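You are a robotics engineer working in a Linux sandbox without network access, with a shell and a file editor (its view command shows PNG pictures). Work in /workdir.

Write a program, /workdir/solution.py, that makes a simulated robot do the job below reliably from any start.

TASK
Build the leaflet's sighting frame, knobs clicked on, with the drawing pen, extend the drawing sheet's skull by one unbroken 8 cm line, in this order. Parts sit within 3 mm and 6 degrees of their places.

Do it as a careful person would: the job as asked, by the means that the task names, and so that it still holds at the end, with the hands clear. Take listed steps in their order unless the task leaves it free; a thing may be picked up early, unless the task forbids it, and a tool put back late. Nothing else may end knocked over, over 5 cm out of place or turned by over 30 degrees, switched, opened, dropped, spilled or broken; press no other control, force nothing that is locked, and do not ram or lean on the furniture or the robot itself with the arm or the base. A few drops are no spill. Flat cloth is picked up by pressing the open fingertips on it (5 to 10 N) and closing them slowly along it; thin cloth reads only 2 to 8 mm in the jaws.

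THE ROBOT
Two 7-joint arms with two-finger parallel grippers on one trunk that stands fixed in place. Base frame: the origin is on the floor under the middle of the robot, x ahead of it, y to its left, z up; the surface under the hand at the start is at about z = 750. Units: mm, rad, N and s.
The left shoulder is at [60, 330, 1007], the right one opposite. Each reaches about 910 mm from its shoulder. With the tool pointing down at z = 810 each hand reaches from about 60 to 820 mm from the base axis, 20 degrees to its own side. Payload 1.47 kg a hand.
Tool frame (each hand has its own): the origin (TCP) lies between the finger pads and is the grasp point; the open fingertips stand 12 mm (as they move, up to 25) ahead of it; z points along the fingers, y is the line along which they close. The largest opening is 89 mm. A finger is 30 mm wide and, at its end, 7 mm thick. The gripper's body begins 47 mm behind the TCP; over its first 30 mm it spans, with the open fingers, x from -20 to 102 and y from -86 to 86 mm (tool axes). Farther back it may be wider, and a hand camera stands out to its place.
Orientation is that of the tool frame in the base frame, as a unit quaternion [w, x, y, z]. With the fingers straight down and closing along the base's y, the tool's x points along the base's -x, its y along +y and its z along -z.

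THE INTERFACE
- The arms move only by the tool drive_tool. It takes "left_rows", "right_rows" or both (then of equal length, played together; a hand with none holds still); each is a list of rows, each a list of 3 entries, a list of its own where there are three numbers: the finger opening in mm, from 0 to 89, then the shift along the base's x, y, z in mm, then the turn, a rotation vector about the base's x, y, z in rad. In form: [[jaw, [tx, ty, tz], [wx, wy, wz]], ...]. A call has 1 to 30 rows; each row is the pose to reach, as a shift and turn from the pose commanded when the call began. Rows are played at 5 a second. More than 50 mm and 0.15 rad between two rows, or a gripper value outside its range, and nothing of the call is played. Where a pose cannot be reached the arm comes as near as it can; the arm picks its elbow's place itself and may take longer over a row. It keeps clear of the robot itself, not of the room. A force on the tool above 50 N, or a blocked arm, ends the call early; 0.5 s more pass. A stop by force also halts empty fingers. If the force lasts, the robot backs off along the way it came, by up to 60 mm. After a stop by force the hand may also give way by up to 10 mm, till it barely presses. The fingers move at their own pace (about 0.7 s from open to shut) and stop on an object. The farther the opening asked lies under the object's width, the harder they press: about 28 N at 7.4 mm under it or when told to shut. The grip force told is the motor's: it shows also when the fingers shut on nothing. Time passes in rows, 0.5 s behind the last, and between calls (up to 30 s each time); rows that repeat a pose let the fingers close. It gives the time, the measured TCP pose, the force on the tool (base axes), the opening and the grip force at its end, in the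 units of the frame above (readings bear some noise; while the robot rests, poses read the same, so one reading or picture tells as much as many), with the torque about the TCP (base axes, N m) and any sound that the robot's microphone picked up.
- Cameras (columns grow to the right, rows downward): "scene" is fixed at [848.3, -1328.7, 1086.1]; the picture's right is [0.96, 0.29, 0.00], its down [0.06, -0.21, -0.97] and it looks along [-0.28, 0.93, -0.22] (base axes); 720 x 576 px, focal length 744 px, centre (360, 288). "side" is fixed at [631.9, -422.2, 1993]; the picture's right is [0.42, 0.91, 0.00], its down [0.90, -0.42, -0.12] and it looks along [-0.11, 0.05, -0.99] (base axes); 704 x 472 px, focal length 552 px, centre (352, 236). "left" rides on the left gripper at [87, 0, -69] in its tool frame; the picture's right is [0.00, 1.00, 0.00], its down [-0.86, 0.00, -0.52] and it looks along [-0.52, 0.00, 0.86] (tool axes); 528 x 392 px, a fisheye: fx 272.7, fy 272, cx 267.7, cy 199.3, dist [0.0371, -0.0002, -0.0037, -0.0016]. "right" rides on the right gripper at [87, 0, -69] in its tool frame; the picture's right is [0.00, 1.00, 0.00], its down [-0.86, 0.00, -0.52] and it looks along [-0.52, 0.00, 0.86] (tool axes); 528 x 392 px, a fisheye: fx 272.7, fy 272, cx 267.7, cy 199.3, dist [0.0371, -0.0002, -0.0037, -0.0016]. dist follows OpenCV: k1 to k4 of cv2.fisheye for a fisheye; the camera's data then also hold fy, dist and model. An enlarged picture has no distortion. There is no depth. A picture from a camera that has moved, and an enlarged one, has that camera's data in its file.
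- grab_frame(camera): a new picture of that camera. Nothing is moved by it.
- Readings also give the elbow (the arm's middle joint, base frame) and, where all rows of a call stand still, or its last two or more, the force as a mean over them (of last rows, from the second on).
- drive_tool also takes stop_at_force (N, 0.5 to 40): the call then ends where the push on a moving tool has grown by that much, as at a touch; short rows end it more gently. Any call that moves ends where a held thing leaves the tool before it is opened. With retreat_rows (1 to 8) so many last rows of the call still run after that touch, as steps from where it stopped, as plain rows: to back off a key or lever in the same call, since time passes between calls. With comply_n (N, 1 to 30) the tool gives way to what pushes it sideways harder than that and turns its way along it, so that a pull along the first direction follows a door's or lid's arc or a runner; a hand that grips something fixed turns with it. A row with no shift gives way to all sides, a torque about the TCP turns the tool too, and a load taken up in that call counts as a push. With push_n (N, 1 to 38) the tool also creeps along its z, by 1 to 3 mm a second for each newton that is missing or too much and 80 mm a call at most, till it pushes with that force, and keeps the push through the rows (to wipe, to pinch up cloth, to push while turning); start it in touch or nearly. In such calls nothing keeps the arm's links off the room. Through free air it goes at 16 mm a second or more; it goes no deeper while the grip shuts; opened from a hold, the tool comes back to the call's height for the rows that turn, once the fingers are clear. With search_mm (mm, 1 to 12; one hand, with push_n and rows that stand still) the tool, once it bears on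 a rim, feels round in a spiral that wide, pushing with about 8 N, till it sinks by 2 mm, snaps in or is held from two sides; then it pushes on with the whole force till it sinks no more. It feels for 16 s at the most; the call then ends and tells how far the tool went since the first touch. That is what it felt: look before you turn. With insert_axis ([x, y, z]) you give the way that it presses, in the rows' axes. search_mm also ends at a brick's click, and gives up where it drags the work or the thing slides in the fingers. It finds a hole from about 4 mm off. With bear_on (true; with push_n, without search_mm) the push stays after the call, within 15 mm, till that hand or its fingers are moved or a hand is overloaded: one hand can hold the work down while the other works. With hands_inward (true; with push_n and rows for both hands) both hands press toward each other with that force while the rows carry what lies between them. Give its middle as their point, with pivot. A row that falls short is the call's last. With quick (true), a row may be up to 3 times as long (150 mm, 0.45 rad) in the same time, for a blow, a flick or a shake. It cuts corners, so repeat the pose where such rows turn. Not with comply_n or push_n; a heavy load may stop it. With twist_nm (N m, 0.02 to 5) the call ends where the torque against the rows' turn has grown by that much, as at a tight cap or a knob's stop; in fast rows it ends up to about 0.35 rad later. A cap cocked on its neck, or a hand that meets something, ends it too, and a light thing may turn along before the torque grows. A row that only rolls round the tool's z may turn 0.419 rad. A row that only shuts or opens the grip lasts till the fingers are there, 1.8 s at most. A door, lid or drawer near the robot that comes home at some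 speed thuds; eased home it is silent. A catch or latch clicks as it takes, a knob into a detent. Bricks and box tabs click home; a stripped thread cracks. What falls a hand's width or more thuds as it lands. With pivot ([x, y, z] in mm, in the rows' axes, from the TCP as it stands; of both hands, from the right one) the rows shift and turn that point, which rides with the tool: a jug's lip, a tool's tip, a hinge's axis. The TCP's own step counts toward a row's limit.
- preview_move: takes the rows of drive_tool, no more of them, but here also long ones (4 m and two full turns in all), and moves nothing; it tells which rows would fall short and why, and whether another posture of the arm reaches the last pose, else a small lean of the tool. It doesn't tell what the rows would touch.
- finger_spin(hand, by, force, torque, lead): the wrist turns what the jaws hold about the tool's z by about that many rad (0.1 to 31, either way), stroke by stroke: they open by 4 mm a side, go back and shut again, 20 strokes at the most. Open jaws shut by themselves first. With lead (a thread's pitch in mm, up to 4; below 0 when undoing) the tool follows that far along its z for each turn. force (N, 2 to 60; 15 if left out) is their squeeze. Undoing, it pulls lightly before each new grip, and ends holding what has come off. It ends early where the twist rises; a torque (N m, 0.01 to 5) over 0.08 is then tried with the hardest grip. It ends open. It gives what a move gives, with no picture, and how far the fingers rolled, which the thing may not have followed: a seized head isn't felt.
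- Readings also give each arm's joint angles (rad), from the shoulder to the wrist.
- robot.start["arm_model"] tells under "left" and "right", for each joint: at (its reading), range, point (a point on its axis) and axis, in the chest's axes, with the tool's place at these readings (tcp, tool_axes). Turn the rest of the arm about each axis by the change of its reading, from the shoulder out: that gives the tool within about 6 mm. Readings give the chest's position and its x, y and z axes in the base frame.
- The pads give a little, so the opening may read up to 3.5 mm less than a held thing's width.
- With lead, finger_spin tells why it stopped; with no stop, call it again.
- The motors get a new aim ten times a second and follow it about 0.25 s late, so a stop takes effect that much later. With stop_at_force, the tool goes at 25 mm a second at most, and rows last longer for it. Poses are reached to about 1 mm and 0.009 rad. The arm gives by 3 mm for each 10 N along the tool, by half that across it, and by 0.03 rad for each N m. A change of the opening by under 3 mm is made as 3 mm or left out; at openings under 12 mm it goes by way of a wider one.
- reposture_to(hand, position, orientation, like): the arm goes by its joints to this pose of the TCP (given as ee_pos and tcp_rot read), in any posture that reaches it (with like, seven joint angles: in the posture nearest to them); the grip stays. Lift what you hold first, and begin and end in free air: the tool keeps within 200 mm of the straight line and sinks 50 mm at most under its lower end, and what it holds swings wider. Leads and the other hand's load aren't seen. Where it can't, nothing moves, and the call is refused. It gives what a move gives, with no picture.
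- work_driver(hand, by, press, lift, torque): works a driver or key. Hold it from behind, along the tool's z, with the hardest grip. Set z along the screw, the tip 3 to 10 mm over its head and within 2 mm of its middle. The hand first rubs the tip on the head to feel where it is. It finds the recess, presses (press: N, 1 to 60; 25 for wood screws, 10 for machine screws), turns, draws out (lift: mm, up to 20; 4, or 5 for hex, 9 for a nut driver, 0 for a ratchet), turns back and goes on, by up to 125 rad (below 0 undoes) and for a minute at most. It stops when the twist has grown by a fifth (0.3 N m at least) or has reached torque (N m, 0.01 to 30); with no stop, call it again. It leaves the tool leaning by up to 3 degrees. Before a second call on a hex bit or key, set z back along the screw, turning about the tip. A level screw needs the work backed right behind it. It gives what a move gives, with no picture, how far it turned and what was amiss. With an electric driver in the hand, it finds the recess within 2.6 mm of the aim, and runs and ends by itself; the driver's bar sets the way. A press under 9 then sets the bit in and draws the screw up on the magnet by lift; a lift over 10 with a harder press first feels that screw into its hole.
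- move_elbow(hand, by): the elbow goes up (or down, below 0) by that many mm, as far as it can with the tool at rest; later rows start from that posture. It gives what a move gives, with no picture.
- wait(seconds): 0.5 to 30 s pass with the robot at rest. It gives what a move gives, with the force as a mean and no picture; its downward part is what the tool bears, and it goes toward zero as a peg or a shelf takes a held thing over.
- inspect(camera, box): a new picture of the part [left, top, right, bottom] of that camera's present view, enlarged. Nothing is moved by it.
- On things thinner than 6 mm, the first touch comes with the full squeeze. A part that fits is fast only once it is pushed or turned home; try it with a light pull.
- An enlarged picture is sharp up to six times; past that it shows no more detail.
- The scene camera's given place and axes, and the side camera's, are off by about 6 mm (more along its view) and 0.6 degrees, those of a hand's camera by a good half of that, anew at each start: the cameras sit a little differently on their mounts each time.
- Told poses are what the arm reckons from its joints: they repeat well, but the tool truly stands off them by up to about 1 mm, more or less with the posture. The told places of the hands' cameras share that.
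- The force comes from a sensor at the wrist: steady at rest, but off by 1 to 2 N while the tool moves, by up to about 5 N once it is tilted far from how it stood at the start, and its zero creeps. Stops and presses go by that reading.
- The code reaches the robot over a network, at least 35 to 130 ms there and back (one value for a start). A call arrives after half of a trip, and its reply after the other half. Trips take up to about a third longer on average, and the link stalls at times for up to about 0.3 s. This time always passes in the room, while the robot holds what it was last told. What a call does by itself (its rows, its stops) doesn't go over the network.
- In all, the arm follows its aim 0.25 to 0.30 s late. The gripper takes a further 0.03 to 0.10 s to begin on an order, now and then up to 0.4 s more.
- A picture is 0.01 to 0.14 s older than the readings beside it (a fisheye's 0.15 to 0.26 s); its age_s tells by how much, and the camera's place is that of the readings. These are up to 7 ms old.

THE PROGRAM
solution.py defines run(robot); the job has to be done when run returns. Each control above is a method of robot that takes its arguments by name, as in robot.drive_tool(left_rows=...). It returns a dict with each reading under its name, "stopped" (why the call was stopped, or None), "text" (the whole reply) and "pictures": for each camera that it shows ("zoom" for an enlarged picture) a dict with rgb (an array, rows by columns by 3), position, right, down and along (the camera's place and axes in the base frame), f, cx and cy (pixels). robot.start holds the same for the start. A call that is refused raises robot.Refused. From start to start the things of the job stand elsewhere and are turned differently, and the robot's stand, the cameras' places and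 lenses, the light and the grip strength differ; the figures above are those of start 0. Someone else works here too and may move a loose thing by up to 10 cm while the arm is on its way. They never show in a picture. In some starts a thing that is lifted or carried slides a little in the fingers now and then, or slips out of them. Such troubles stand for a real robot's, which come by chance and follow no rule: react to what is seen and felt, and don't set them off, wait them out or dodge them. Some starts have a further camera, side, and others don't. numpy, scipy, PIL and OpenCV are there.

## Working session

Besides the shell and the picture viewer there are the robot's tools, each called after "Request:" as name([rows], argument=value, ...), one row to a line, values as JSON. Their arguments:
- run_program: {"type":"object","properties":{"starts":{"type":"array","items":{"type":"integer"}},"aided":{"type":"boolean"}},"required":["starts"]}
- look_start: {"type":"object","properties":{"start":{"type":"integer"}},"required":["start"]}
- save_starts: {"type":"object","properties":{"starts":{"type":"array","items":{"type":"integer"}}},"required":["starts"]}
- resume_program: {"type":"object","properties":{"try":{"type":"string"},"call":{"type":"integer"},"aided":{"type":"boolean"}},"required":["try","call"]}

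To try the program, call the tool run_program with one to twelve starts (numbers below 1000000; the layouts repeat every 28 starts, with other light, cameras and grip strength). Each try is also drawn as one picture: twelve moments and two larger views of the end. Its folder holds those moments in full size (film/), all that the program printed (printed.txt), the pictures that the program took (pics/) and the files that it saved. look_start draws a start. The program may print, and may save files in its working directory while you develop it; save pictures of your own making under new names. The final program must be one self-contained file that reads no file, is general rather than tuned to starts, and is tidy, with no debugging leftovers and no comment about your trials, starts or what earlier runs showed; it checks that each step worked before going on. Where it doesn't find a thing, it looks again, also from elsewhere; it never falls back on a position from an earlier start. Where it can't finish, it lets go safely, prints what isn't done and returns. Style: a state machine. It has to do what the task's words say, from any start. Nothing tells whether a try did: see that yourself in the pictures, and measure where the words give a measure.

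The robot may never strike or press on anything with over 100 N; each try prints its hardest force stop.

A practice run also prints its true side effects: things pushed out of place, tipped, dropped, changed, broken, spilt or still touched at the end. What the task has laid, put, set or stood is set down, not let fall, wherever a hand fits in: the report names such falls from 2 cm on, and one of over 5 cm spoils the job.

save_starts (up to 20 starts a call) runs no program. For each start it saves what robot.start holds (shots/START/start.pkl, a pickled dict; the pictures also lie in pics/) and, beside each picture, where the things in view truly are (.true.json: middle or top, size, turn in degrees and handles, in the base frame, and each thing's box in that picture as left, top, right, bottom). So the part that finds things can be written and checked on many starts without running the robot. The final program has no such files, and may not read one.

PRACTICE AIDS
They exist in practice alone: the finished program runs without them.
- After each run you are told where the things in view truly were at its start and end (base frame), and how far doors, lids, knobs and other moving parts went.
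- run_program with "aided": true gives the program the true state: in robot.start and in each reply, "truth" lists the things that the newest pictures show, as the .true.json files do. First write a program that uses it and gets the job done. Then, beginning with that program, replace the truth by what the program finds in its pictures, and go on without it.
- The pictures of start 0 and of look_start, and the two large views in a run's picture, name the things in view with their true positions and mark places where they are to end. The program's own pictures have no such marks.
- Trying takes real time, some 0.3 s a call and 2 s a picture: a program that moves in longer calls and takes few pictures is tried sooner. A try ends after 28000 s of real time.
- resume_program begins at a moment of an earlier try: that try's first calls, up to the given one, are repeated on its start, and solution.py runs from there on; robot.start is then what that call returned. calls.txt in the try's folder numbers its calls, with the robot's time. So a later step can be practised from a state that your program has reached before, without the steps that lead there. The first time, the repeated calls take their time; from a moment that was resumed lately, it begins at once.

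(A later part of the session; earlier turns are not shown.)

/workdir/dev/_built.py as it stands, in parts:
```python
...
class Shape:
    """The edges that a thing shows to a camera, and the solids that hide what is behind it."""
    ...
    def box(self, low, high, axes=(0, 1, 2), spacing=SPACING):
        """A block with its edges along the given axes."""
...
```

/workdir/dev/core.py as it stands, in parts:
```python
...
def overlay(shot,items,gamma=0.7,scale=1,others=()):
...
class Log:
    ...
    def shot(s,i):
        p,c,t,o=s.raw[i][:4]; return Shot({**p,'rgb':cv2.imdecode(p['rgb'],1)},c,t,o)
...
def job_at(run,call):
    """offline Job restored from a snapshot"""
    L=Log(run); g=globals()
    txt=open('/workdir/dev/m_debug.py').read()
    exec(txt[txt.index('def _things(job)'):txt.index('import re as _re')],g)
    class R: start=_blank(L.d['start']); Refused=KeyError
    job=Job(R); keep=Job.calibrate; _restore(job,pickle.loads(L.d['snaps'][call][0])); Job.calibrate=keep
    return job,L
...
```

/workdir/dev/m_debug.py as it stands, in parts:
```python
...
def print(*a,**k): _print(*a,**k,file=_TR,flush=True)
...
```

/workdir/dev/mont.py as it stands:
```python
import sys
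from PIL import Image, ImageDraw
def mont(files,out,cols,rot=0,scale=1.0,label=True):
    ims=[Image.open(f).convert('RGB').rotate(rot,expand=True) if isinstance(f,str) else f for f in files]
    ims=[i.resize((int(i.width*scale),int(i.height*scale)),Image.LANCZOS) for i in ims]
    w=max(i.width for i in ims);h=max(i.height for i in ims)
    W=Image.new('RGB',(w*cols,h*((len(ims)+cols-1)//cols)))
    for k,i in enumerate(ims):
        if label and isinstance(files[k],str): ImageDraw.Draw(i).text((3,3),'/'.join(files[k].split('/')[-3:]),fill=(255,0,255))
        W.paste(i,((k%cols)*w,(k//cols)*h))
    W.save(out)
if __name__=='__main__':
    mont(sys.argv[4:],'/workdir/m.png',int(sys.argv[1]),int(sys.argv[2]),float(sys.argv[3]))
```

```bash
cd /workdir; cat dev/build.py dev/m_debug.py dev/h_drop.py dev/h_data.py dev/core.py dev/ds.py dev/evs.py dev/ed.py; cat dev/pl; cat /tmp/c3.py; ls runs
```

```text
import glob,sys,re
src=''.join(open(f).read() for f in sorted(glob.glob('/workdir/src/*.py')))
if sys.argv[1:]:
    job=src[src.index("class Job"):]; states=sorted(set(re.findall(r"self\.(\w+)(?=[\s,)\]]|$)",job,re.M))&set(re.findall(r"\n    def (\w+)\(self\):",job))-{"arm","way"})
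    src+='\n_STATES=%r\n'%' '.join(states)
for f in sys.argv[1:]:
    if f[0]=='@':
        import pickle,base64,os
        run,call,*goto=f[1:].split(':'); dd=f'/workdir/runs/{run}'; dd=dd if os.path.isdir(dd) else sorted(glob.glob(dd+'*'))[0]
        d=pickle.load(open(dd+'/log.pkl','rb')); snap=d['snaps'][int(call)][0]
        src+='\n_RESUME=%r\n_GOTO=%r\n'%(base64.b64encode(pickle.dumps((d['start'],snap,int(call)))),goto and goto[0]); print('resume',os.path.basename(dd),call,pickle.loads(snap)['state'])
    else: src+='\n'+open(f).read()
open('/workdir/solution.py','w').write(src.rstrip()+'\n')
compile(src,'solution.py','exec')


# ======== dev only: tracing
import pickle as _pk, traceback as _tb
import builtins as _b
_print=_b.print; _TR=open('trace.txt','w') if __name__!='solution' else None
def print(*a,**k): _print(*a,**k,file=_TR,flush=True)
_FITS=[]; _N=[0]; _JOB=[None]; _TRUTH={}
_fit0=fit_shape
def _r(v,n=1): return '['+' '.join(f'{x:.{n}f}' for x in np.ravel(v))+']'
def _name(shape):
    j=_JOB[0]
    for t in (j.bench.board,j.bench.base,j.bench.leaflet,*j.bench.parts,*[v for v in vars(j.bench).values() if isinstance(v,Thing)]):
        if t.shape is shape: return t.name
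    return 'hand' if shape.on_hand else '?'
def fit_shape(views,guess,prior,frame=None,others=()):
    f=_fit0(views,guess,prior,frame,others)
    F=guess if frame is None else frame
    d=inverse(F)@f.pose@inverse(guess)@F
    nm=_name(views[0][1])
    if __import__('sys')._getframe(1).f_code.co_name not in('guess_poses',) and __import__('sys')._getframe(2).f_code.co_name not in('guess_poses','best_fit') or f.support>0.55: print(f'      fit#{len(_FITS)} {nm} s={f.support:.2f}/{f.in_view:.1f} d={_r(d[:3,3])} r={_r(1000*turn_between(np.eye(4),d),0)} at={_r(f.pose[:3,3])}')
    _FITS.append(dict(name=nm,state=getattr(_JOB[0],'_st',''),guess=guess,prior=prior,frame=frame,pose=f.pose,support=f.support,
        others=[(T,_name(s)) for T,s in others],shots=[getattr(s,'_id',None) for s,_ in views]))
    return f
_SHOTS=[]; _Q=[{}]
_shot0=Arm._shot
def _shot(self,picture):
    s=_shot0(self,picture); s._id=len(_SHOTS)
    _SHOTS.append(({**picture,'rgb':cv2.imencode('.png',np.asarray(picture['rgb'],np.uint8))[1]},s.camera,s.tool,s.opening,_N[0],getattr(_JOB[0],'_st','')))
    return s
Arm._shot=_shot
class _Spy:
    def __init__(s,r): s._r=r; s.start=r.start; s.Refused=r.Refused
    def __getattr__(s,name):
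        fn=getattr(s._r,name)
        def call(**k):
            try: out=fn(**k)
            except Exception as e:
                print('    REFUSED',name,str(e)[:300]); raise
            _N[0]+=1
            for t in out.get('truth',[]) or []: _TRUTH[(t['name'],tuple(t['centre']))]=(_N[0],t)
            if name not in('inspect','grab_frame'):
                sw=__import__('sys')._getframe(3).f_code.co_name in('swing','go','set_jaw') or __import__('sys')._getframe(4).f_code.co_name=='go'; sw=sw and not out['stopped'] and not out.get('heard')
                side=k.get('hand') or ('left' if 'left_rows' in k else 'right' if 'right_rows' in k else _JOB[0].arm.side)
                opt={a:b for a,b in k.items() if a not in('left_rows','right_rows','hand','position','orientation','like')}
                extra={a:b for a,b in out.items() if not a.startswith(('left','right','chest','stopped')) and a not in('text','pictures','stopped','time_s','truth')}
                rows=k.get(side+'_rows')
                what=f'{name[:5]} {side[0]}'+(f' n{len(rows)} j{rows[-1][0]:.0f} {_r(rows[-1][1])}' if rows else '')
                if not sw: print(f'    {_N[0]} t{out["time_s"]:.0f} {what} {opt or ""} -> {_r(out[side+"_ee_pos"])} F{_r(out[side+"_contact_force"])} w{out[side+"_gripper_width"]} g{out[side+"_gripper_force"]:.0f} {(out["stopped"] or "")[:110].replace('the force on the tool changed by as much as was asked','FORCE').split('; the comm')[0]} {extra or ""}')
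                if name=='reposture_to' and np.abs(_Q[0].get(side,0)-np.array(k['like'])).max()>0.7: print('      drift was',_r(_Q[0].get(side,0)-np.array(k['like']),2))
                _Q[0][side]=np.array(out[side+'_joint angles'])
                if name=='reposture_to' and np.abs(np.array(out[side+'_joint angles'])-k['like']).max()>0.25: print('      posture differs',_r(out[side+'_joint angles'],2),_r(k['like'],2))
            return out
        return call
def _wrap(name):
    fn=getattr(Job,name)
    def w(self,*a,**k):
        self._st=name+' '+(self.part.name if self.part else '')
        print('  ==',self._st,'@%d'%_N[0]); _SNAPS.setdefault(_N[0],[]).append(_snap(self,name))
        try: return fn(self,*a,**k)
        except Trouble as e:
            print('  !! TROUBLE',e); _EV.append(f'{_N[0]}:{e}'); raise
    w.__name__=name
    setattr(Job,name,w)
_EV=[]; _SNAPS={}; _START=[None]
def _things(job): b=job.bench; return [b.board,b.base,b.leaflet,*b.parts]
def _strip(r): return {k:({c:{a:b for a,b in p.items() if a!='rgb'} for c,p in v.items()} if k=='pictures' else v) for k,v in r.items() if k not in('text','truth')}
def _blank(start):
    for c in('left','right'): start['pictures'][c]['rgb']=np.zeros((392,528,3),np.uint8)
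    return start
def _plain(job,v):
    if isinstance(v,Thing): return ('@thing',_things(job).index(v))
    if isinstance(v,Arm): return ('@arm',v.side)
    if isinstance(v,Way): return ('@way',{k:_plain(job,x) for k,x in vars(v).items()})
    if isinstance(v,list): return [_plain(job,x) for x in v]
    return v
def _rich(job,v):
    if isinstance(v,tuple) and v and isinstance(v[0],str) and v[0].startswith('@'):
        if v[0]=='@thing': return _things(job)[v[1]]
        if v[0]=='@arm': return job._arms[v[1]]
        return Way(**{k:_rich(job,x) for k,x in v[1].items()})
    if isinstance(v,list): return [_rich(job,x) for x in v]
    return v
def _snap(job,state):
    return _pk.dumps(dict(state=state,job={k:_plain(job,v) for k,v in vars(job).items() if k not in('robot','bench','_arms') and not isinstance(v,TopView)},
        things=[{k:v for k,v in vars(t).items() if k in('pose','done','last_seen')} for t in _things(job)],
        arms={a.side:{k:(_strip(v) if k=='reply' else _plain(job,v)) for k,v in vars(a).items() if k not in('robot','model','lens')} for a in job.arms}))
def _restore(job,d):
    job._arms={a.side:a for a in job.arms}
    for t,v in zip(_things(job),d['things']): vars(t).update(v)
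    for side,v in d['arms'].items(): vars(job._arms[side]).update({k:_rich(job,x) for k,x in v.items()})
    vars(job).update({k:_rich(job,v) for k,v in d['job'].items()})
    first=Job.calibrate
    def once(self):
        Job.calibrate=first; return getattr(self,globals().get('_GOTO') or d['state'])
    Job.calibrate=once
import re as _re, inspect as _in
for _n,_f in list(vars(Job).items()):
    if callable(_f) and _n in _STATES.split(): _wrap(_n)
def run(robot):
    spy=_Spy(robot)
    if '_RESUME' in globals():
        import base64; spy.start,d,_N[0]=_pk.loads(base64.b64decode(_RESUME)); _blank(spy.start)
    _START[0]=_strip(spy.start); job=Job(spy); _JOB[0]=job
    if '_RESUME' in globals(): _restore(job,_pk.loads(d))
    if '_hook' in globals(): _hook(job)
    try: job.run()
    except Trouble: pass
    except Exception: print(_tb.format_exc()[-900:]); _EV.append('CRASH '+_tb.format_exc()[-300:])
    finally:
        _pk.dump(dict(fits=_FITS,shots=_SHOTS,truth=_TRUTH,snaps=_SNAPS,start=_START[0]),open('log.pkl','wb'))
        _TR.close(); _print('SUMMARY seated',sum(p.done for p in job.bench.parts),'calls',_N[0],'events',_EV)

# ======== dev only: drops put in by hand, to exercise the recovery
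_DROP=[None]; _RNG=[None]; _WANT=[lambda job: False]
_follow0=Arm.follow
def _follow(self,poses,**options):
    if _DROP[0] is None or not self.part or options: return _follow0(self,poses,**options)
    if _DROP[0]>=len(poses):
        _DROP[0]-=len(poses); return _follow0(self,poses,**options)
    k,_DROP[0]=_DROP[0],None
    rows=[[0.0 if i<k else float(max(12.5,self.opening+5)),(T[:3,3]-self.aim[:3,3]).tolist(),turn_between(self.aim,T).tolist()] for i,T in enumerate(poses[:k+3])]
    self.reply=self.robot.drive_tool(**{self.side+'_rows':rows}); self.aim=self.tool
    self.reply=self.robot.drive_tool(**{self.side+'_rows':[[rows[-1][0],[0,0,0],[0,0,0]]]*3})
    print('  ** DROPPED',self.part.name,_r(self.tool[:3,3])); _EV.append('drop')
    return _follow0(self,[self.aim]*2)
Arm.follow=_follow
_travel0=Job.travel
def _travel(self,arm,goal):
    if arm.part and _WANT[0](self):
        _DROP[0]=int(_RNG[0].uniform(0,1)*(norm((goal-arm.aim)[:3,3])/32+4))
    return _travel0(self,arm,goal)
Job.travel=_travel
def _seed(job):
    _RNG[0]=np.random.default_rng(int(job.robot.start['pictures']['left']['f']*1000)%100000+globals().get('_SALT',0))

_REC=[]
def _hook(job):
    _seed(job); k0=_RNG[0].choice([0,0,2,2,3,3,4,5,5,7]); print('k0',k0)
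    _WANT[0]=lambda job: job.bench.parts.index(job.part)>=k0 and job._st.startswith(('carry','read_sk'))
    rec0=Job.recover
    def recover(self):
        arm,part,bench=self.arm,self.part,self.bench
        _DROP[0]=None
        if part is None: return rec0(self)
        dropped=arm.part and arm.opening<1.5
        if arm.part and not dropped: return rec0(self)
        rec0(self); part.pose=None
        if dropped:
            old={k for k in _TRUTH}; n0=_N[0]; ids={}
            _SNAPS.setdefault(_N[0],[]).append(_snap(self,'survey'))
            try:
                near=np.r_[part.last_seen[:2],TABLE_Z]
                self.take_turn(min(self.arms,key=lambda a: norm(near-a.shoulder)-100*(a is self.arm)))
                a=self.view(square(near,150),340); ids['A']=a and a._id
                others=bench.screens()
                sl=min(circle(8)*0.5,key=lambda s: hidden_share(part,pose(near),s,others)+0.001*norm(near+300*s-self.arm.shoulder)/10)
                b=self.view(square(near,150),340,slant=sl); ids['B']=b and b._id
                nm={'post':'grooved post','knob':'post knob'}.get(part.name,part.name)
                new=[t for k,(n,t) in _TRUTH.items() if k[0]==nm and n>n0 and all(norm(np.subtract(k[1],o[1]))>3 for o in old if o[0]==nm)]
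                t=new[-1] if new else None
                print('  ** TRUTH',t and {k:v for k,v in t.items() if k!='box'})
                if t:
                    c=np.array(t['centre']); pts=square(c,part.size+12)
                    for tag,s in (('C',(0,0,0)),('D',sl)):
                        v=self.view(pts,260,slant=s); ids[tag]=v and v._id
                _REC.append(dict(part=bench.parts.index(part),near=near,ids=ids,truth=t,snap=n0,all=[t for n,t in _TRUTH.values() if n>n0]))
                _pk.dump(_REC,open('rec.pkl','wb'))
            except Trouble as e: print('  !! data',e)
        part.done=True
        return self.choose
    Job.recover=recover
    def search(self):
        self.part.done=True; return self.choose
    Job.search=search
    align0=Job.align
    def align(self):
        if self.bench.parts.index(self.part)>=k0:
            _DROP[0]=0; self.arm.move(raised(self.arm.aim,5))
        return align0(self)
    Job.align=align
import glob
_src=''.join(open(f).read() for f in sorted(glob.glob('/workdir/src/*.py')))
open('/workdir/dev/_built.py','w').write(_src)
exec(compile(_src,'/workdir/dev/_built.py','exec'))
np.set_printoptions(precision=3,suppress=True,linewidth=170)
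from PIL import Image
def overlay(shot,items,gamma=0.7,scale=1,others=()):
    im=(255*(shot.rgb/255)**gamma).astype(np.uint8)
    im=cv2.resize(im,None,fx=scale,fy=scale,interpolation=cv2.INTER_CUBIC)
    for T,shape,col in items:
        P,_,_=shape.edges(apply(inverse(T),shot.eye)); P=apply(T,P)
        if not shape.on_hand: P=P[shot.sees(P,others)]
        for u,v in (shot.project(P)+.5)*scale-.5:
            if abs(u)<5000 and abs(v)<5000: cv2.circle(im,(int(u*16),int(v*16)),16,col,-1,cv2.LINE_AA,4)
    return Image.fromarray(im)
import pickle,sys,os,json
sys.path.insert(0,'/workdir/dev'); sys.path.insert(0,'/workdir')
from mont import mont
def load(s,run='012'):
    log,T=pickle.load(open(f'/workdir/runs/{run}_start{s}/log.pkl','rb'))
    return [(tag,Shot(p,c,t,o)) for tag,p,c,t,o in log],T
def tp(T,n): return [flat(*t['centre'],np.radians(t['yaw'] or 0)) for k,t in sorted(T.items()) if t['name']==n]
H={'grooved post':82,'bottom rail':10,'top rail':5,'grid pane':52,'peep sight':24,'post knob':10,'sight rod':36.5,'sight sleeve':20,'frame base':11,'frame board':14}
def rundir(r):
    return sorted(glob.glob(f'/workdir/runs/{r}*'))[0] if not os.path.isdir(f'/workdir/runs/{r}') else f'/workdir/runs/{r}'
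class Log:
    def __init__(s,r):
        d=pickle.load(open(rundir(r)+'/log.pkl','rb')); s.fits=d['fits']; s.raw=d['shots']; s.truth=d['truth']; s.d=d
        b=Bench(); s.shape={t.name:t.shape for t in (*[v for v in vars(b).values() if isinstance(v,Thing)],*b.parts)}
    def shot(s,i):
        p,c,t,o=s.raw[i][:4]; return Shot({**p,'rgb':cv2.imdecode(p['rgb'],1)},c,t,o)
    def refit(s,i,shape=None,prior=None):
        f=s.fits[i]
        return fit_shape([(s.shot(k),shape or s.shape[f['name']]) for k in f['shots']],f['guess'],f['prior'] if prior is None else prior,f['frame'],[(T,s.shape[n]) for T,n in f['others'] if n in s.shape])
    def view(s,i,scale=1.2,gamma=.7):
        f=s.fits[i]; out=[]
        for k in f['shots']:
            im=overlay(s.shot(k),[(f['pose'],s.shape[f['name']],(0,255,0))],gamma,scale,[(T,s.shape[n]) for T,n in f['others'] if n in s.shape])
            ImageDraw.Draw(im).text((3,3),f"{i} {f['name']} {f['support']:.2f} {f['state']}",fill=(255,0,255)); out.append(im)
        return out
from PIL import ImageDraw
def job_at(run,call):
    """offline Job restored from a snapshot"""
    L=Log(run); g=globals()
    txt=open('/workdir/dev/m_debug.py').read()
    exec(txt[txt.index('def _things(job)'):txt.index('import re as _re')],g)
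    class R: start=_blank(L.d['start']); Refused=KeyError
    job=Job(R); keep=Job.calibrate; _restore(job,pickle.loads(L.d['snaps'][call][0])); Job.calibrate=keep
    return job,L
def why(arm,T,opening,bench,*but):
    q=arm.model.solve(T); out=['posture',None if q is None else q.round(2)]
    sol=list(T@hand_solids(opening)) if q is None else arm.model.solids(q,opening)
    for t in bench.things(*but):
        g=[gaps(b,[t.pose@x for x in t.solids]).min() for b in sol]
        if min(g)<15: out.append((t.name,int(np.argmin(g)),round(min(g),1)))
    return out
exec(open('/workdir/dev/core.py').read())
TN={'post':'grooved post','knob':'post knob'}
def samples(starts=range(14,26),run='027'):
    for s in starts:
        r=f'{run}_start{s}'; L=Log(r); prev=[]
        for rec in pickle.load(open(rundir(r)+'/rec.pkl','rb')):
            rec['run']=r; rec['s']=s; rec['L']=L
            b=rec['bench']=Bench(); d=pickle.loads(L.d['snaps'][rec['snap']][-1]); 
            for t,v in zip([b.board,b.base,b.leaflet,*b.parts],d['things']): vars(t).update(v)
            p=rec['P']=b.parts[rec['part']]; p.pose=None
            known=[apply(o.pose,o.middle) for o in b.parts if o.name==p.name and o.pose is not None]+[np.array(t['centre']) for n,t in prev if n==p.name]
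            c=[t for t in rec['all'] if t['name']==TN.get(p.name,p.name) and all(norm(t['centre']-k)>8 for k in known)]
            rec['truth']=min(c,key=lambda t:norm((t['centre']-rec['near'])[:2])) if c else None
            rec['prev']=[np.array(t['centre']) for n,t in prev]
            if rec['truth']: prev.append((p.name,rec['truth']))
            yield rec
def shot_of(rec,k):
    i=rec['ids'].get(k); return None if i is None else rec['L'].shot(i)
NAMES=[p.name for p in Bench().parts]
# evs.py part-indices... : evaluate guess_poses on the drop set
exec(open('/workdir/dev/ds.py').read())
import time as _t
want=set(map(int,sys.argv[2].split(','))); out={}
for r in samples():
    if r['part'] not in want or not r['truth'] or r['truth']['centre'][2]<700: continue
    shots=[shot_of(r,k) for k in 'AB']; P=r['P']; c=np.array(r['truth']['centre']); t0=_t.time()
    if None in shots: print(r['s'],P.name,'no view'); continue
    fits=guess_poses(shots,P,r['near'],150,r['bench'])
    if P.name=='knob': fits=[f for f in fits if all(norm(apply(f.pose,P.middle)-q)>8 for q in r['prev'])]
    err=[norm(apply(f.pose,P.middle)-c) for f in fits]; ok=[i for i,e in enumerate(err) if e<6]; bad=[i for i,e in enumerate(err) if e>15]
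    tl=lambda f:round(np.degrees(lean_of(f.pose)))
    print(r['s'],P.name,'t',r['truth']['tilt'],'d%.0f'%np.abs(c-r['near'])[:2].max(),'|',(f"rank {ok[0]} ev {fits[ok[0]].evidence:.2f} s {fits[ok[0]].support:.2f} tone {fits[ok[0]].tone:.2f} err {err[ok[0]]:.1f} tilt {tl(fits[ok[0]])}" if ok else f'MISS nearest {min(err):.0f}'),'| false %.2f %.2f'%((fits[bad[0]].evidence,fits[bad[0]].tone) if bad else (0,0)),'%.0fs'%(_t.time()-t0),flush=True)
    out[(r['s'],r['part'])]=fits[:8]
pickle.dump({k:[(f.pose,f.support,f.in_view) for f in v] for k,v in out.items()},open(f'/tmp/evs_{sys.argv[1]}.pkl','wb'))
def sub(p,a,b,new):
    p='/workdir/src/'+p; s=open(p).read(); i=s.index(a); j=s.index(b,i) if b else len(s)
    open(p,'w').write(s[:i]+new+s[j:])
def rep(p,a,b):
    p='/workdir/src/'+p; s=open(p).read(); assert s.count(a)==1,(s.count(a),a)
    open(p,'w').write(s.replace(a,b))
#!/bin/bash
# pl run [from-regex]  : printed log without blank lines
f=$(ls -d /workdir/runs/$1* | head -1); [ -d /workdir/runs/$1 ] && f=/workdir/runs/$1
if [ -n "$2" ]; then sed -n "/$2/,\$p" $f/trace.txt; else cat $f/trace.txt; fi | grep -v '^\s*$' | sed -e "s/'stop_at_force'/sf/; s/ hand): /) /; s/stopped in row/STOP/; s/  */ /g" | cut -c1-${3:-190}
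exec(open('/workdir/dev/ds.py').read())
S=[r for r in samples() if r['P'].name=='knob' and r['truth'] and r['truth']['centre'][2]>700 and r['ids']['B'] and np.abs(r['truth']['centre']-r['near'])[:2].max()<150]
for HK,HB in eval(sys.argv[1]):
    E=[];txt=''
    for r in S:
        shots=[shot_of(r,k) for k in 'AB']; P=r['P']; c=np.array(r['truth']['centre']); P.shape.vivid=HK>0
        f=guess_poses(shots,P,np.r_[c[:2]+3,750],20,r['bench'])[0]
        e=norm(apply(f.pose,P.middle)-c); t=np.degrees(lean_of(f.pose)); E.append((e,f.support,abs(t-r['truth']['tilt'])<30))
        if not E[-1][2]: txt+=f" {r['s']}:{r['truth']['tilt']}->{t:.0f}"
    E=np.array(E); print(HK,HB,'err',np.percentile(E[:,0],(50,90)).round(1),'support',np.percentile(E[:,1],(10,50)).round(2),'right',int(E[:,2].sum()),len(E),txt,flush=True)
002_start1
004_start0
005_start0
006_start0
007_start0
008_start0
009_start0
009_start12
009_start4
012_start11
012_start16
012_start19
012_start2
012_start22
012_start8
013_start0
014_start0
015_start0
016_start0
017_start0
018_start0
019_start0
020_start1
020_start5
020_start6
020_start7
021_start2
022_start2
023_start1
024_start1
025_start1
026_start10
026_start12
026_start13
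026_start3
026_start4
026_start9
027_start14
027_start15
027_start16
027_start17
027_start18
027_start19
027_start20
027_start21
027_start22
027_start23
027_start24
027_start25
```

View /workdir/start0/pics/000_side.png

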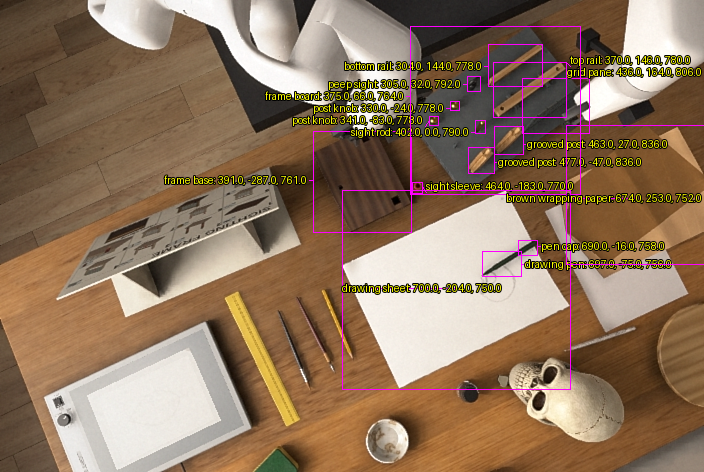

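View /workdir/start0/pics/000_scene.png

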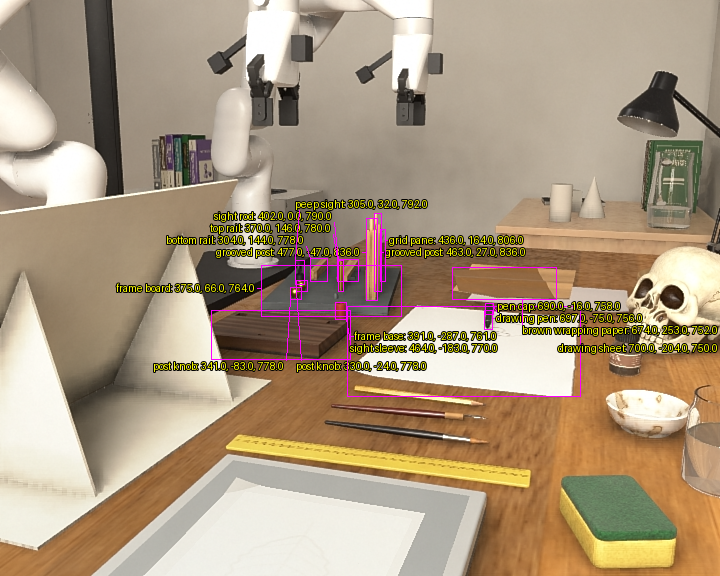

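```bash
cd /workdir; ls -la /tmp/evs_* ; for r in 026_start10 026_start12 026_start13 026_start3 026_start4 026_start9; do echo $r; grep -h SUMMARY runs/$r/printed.txt | cut -c1-400; done; dev/pl 026_start10 'press knob' 150 | head -24; cat dev/vf.py
```

```text
-rw-r--r-- 1 agent agent 83862 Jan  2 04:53 /tmp/evs_a.pkl
-rw-r--r-- 1 agent agent 19453 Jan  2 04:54 /tmp/evs_b.pkl
026_start10
SUMMARY seated 11 calls 409 events ['320:there is no way to take the drawing pen']
026_start12
SUMMARY seated 9 calls 1612 events ['260:the peep sight slipped out of the fingers', '298:there is no way to take the peep sight', '740:the peep sight slipped out of the fingers', '1000:the peep sight is not where it was', '1044:there is no way to take the peep sight', '1089:there is no way to take the peep sight', '1244:there is no way to take the peep sight', '1506:the peep sight is not where it
026_start13
SUMMARY seated 11 calls 370 events []
026_start3
SUMMARY seated 6 calls 612 events ['62:the post slipped out of the fingers', '168:the grid pane is not in the jaws as it was', '266:there is no way to take the knob', '309:there is no way to take the knob', '353:there is no way to take the knob', '397:there is no way to take the knob', '440:there is no way to take the knob', '483:there is no way to take the knob', '526:there is no way to take the 
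026_start4
SUMMARY seated 3 calls 299 events ['112:the grid pane is not in the jaws as it was', '143:the grid pane is not in the jaws as it was', '165:the grid pane is not in the jaws as it was', '188:the grid pane is not in the jaws as it was', '211:the grid pane is not in the jaws as it was', '232:the grid pane is not in the jaws as it was', '255:the grid pane is not in the jaws as it was', '278:the grid p
026_start9
SUMMARY seated 3 calls 254 events ['113:the grid pane slipped out of the fingers']
 == press knob @169
 173 t264 drive r n4 j0 [0.0 0.0 -16.0] {sf: 3} -> [436.7 -108.9 952.9] F[0.2 0.2 1.1] w0.0 g22 STOP 4 (right) FORCE 
 174 t265 drive r n1 j0 [0.7 0.3 -3.0] -> [438.2 -108.0 952.6] F[-0.3 -0.1 4.7] w0.0 g22 
 175 t266 drive r n1 j0 [-0.8 -0.6 -3.0] -> [438.3 -108.1 952.5] F[-0.3 -0.1 8.9] w0.0 g22 
 176 t267 drive r n1 j0 [-0.9 -0.5 -3.0] -> [438.6 -108.0 952.4] F[-0.2 -0.4 13.2] w0.0 g22 
 177 t268 drive r n1 j0 [-1.2 -0.6 -3.0] -> [437.9 -108.5 952.2] F[-0.1 -0.1 17.2] w0.0 g22 
 178 t268 drive r n1 j0 [-0.5 -0.1 -3.0] -> [438.0 -108.3 951.4] F[-0.3 -0.5 20.5] w0.0 g22 {'heard': 'snap'}
 179 t272 drive r n14 j0 [3.5 1.8 52.3] -> [437.7 -109.0 990.2] F[-0.1 0.1 -0.4] w0.0 g21 
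 == check knob @179
 fit#114 knob s=0.58/1.0 d=[0.7 -0.4 1.5] r=[21 -10 -1] at=[438.2 -108.8 907.5]
 == choose knob @181
 == approach knob @181
 fit#115 knob s=0.53/0.8 d=[1.7 -0.3 -0.4] r=[-0 -0 0] at=[338.1 9.1 767.6]
 == grasp knob @189
 191 t291 drive r n2 j34 [1.0 -1.5 -30.0] -> [339.6 7.7 839.3] F[-0.2 0.2 -0.6] w34.3 g0 
 192 t293 drive r n4 j34 [0.0 0.0 -40.0] {sf: 4} -> [339.4 7.4 798.6] F[0.0 0.4 -0.2] w34.3 g0 
 194 t296 drive r n3 j0 [0.0 0.0 30.0] -> [339.7 7.9 829.4] F[-0.1 0.4 -0.9] w19.5 g28 
 == use knob @194
 == carry knob @194
 == align knob @197
 fit#116 knob s=0.70/0.7 d=[0.2 -0.0 0.3] r=[0 0 -0] at=[442.3 -268.7 939.4]
 fit#117 knob s=0.67/0.7 d=[-0.6 -0.0 -5.3] r=[0 -7 -0] at=[442.3 -268.0 939.9]
 fit#118 knob s=0.13/0.8 d=[-0.0 -0.0 -0.8] r=[0 -0 -0] at=[442.3 -268.6 930.5]
 fit#119 knob s=0.12/0.8 d=[-0.1 -0.1 -3.5] r=[0 -1 -0] at=[442.2 -267.9 928.1]
# vf.py run scale cols ids...   (id = fit number, or sN for a plain shot)
exec(open('/workdir/dev/core.py').read())
L=Log(sys.argv[1]); sc=float(sys.argv[2]); ims=[]
for a in sys.argv[4:]:
    if '/' in a: r,a=a.split('/'); L=Log(r)
    ims+=[overlay(L.shot(int(a[1:])),[],.7,sc)] if a[0]=='s' else L.view(int(a),sc)
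mont(ims,'/workdir/m.png',int(sys.argv[3]))
```

```bash
cd /workdir; export OMP_NUM_THREADS=1 OPENBLAS_NUM_THREADS=1; cat > /tmp/p1.py <<'EOF'
exec(open('/workdir/dev/core.py').read())
job,L=job_at('026_start13',sorted(Log('026_start13').d['snaps'])[-3])
b=job.bench
ids=[i for i,r in enumerate(L.raw) if r[5].startswith('approach')]
print([(i,L.raw[i][5]) for i in ids])
L2=Log('026_start12')
print([(i,r[5][:9],r[4]) for i,r in enumerate(L2.raw) if 260<r[4]<330])
EOF
python /tmp/p1.py
```

```text
[(6, 'approach post'), (11, 'approach post'), (16, 'approach bottom rail'), (21, 'approach grid pane'), (26, 'approach top rail'), (31, 'approach knob'), (36, 'approach knob'), (41, 'approach sight rod'), (46, 'approach sight sleeve'), (51, 'approach peep sight'), (61, 'approach drawing pen')]
[(52, 'survey pe', 271), (53, 'survey pe', 281), (54, 'search pe', 293), (55, 'search pe', 294), (56, 'search pe', 295), (57, 'search pe', 296), (58, 'search pe', 298), (59, 'survey pe', 304), (60, 'survey pe', 314), (61, 'search pe', 326), (62, 'search pe', 327), (63, 'search pe', 328), (64, 'search pe', 329)]
```

```bash
cd /workdir; export OMP_NUM_THREADS=1 OPENBLAS_NUM_THREADS=1; cat > /tmp/p1.py <<'EOF'
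exec(open('/workdir/dev/core.py').read())
job,L=job_at('026_start12',293)
b=job.bench
pegs=Shape()
for x,y,r,h in ((80,-60,4,10),(140,-60,4,10),(135,15,4,20),(20,-75,4,12)):
    pegs.box((x-r,y-r,18),(x+r,y+r,18+h))
for x in (-140,-20): pegs.box((x-5,0,18),(x+5,20,25))
ims=[]
for i in (54,58):
    s=L.shot(i); ims.append(overlay(s,[(b.board.pose,pegs,(0,255,0))],.6,1.6))
mont(ims,'/workdir/m.png',2)
EOF
python /tmp/p1.py
```

```text
Traceback (most recent call last):
  File "/tmp/p1.py", line 2, in <module>
    job,L=job_at('026_start12',293)
          ~~~~~~^^^^^^^^^^^^^^^^^^^
  File "<string>", line 48, in job_at
KeyError: 293
```

View /workdir/m.png

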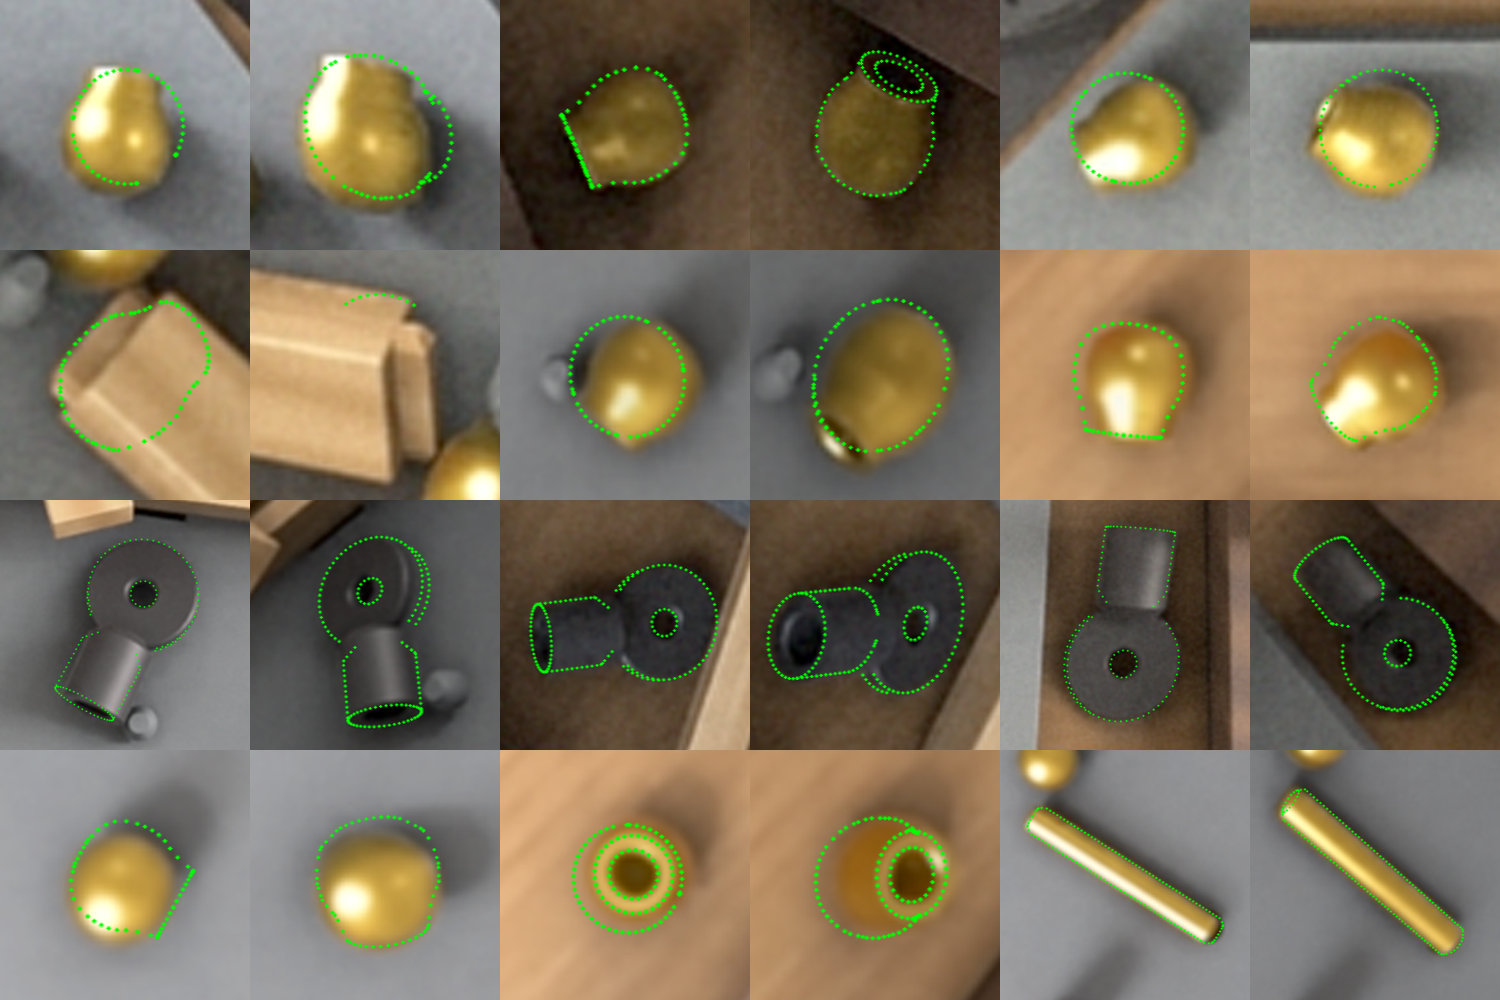

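```bash
cd /workdir; export OMP_NUM_THREADS=1 OPENBLAS_NUM_THREADS=1; sed -i "s/job_at('026_start12',293)/job_at('026_start12',298)/; s/for i in (54,58):/for i in (52,54):/" /tmp/p1.py; python /tmp/p1.py
```

```text
(no output)
```

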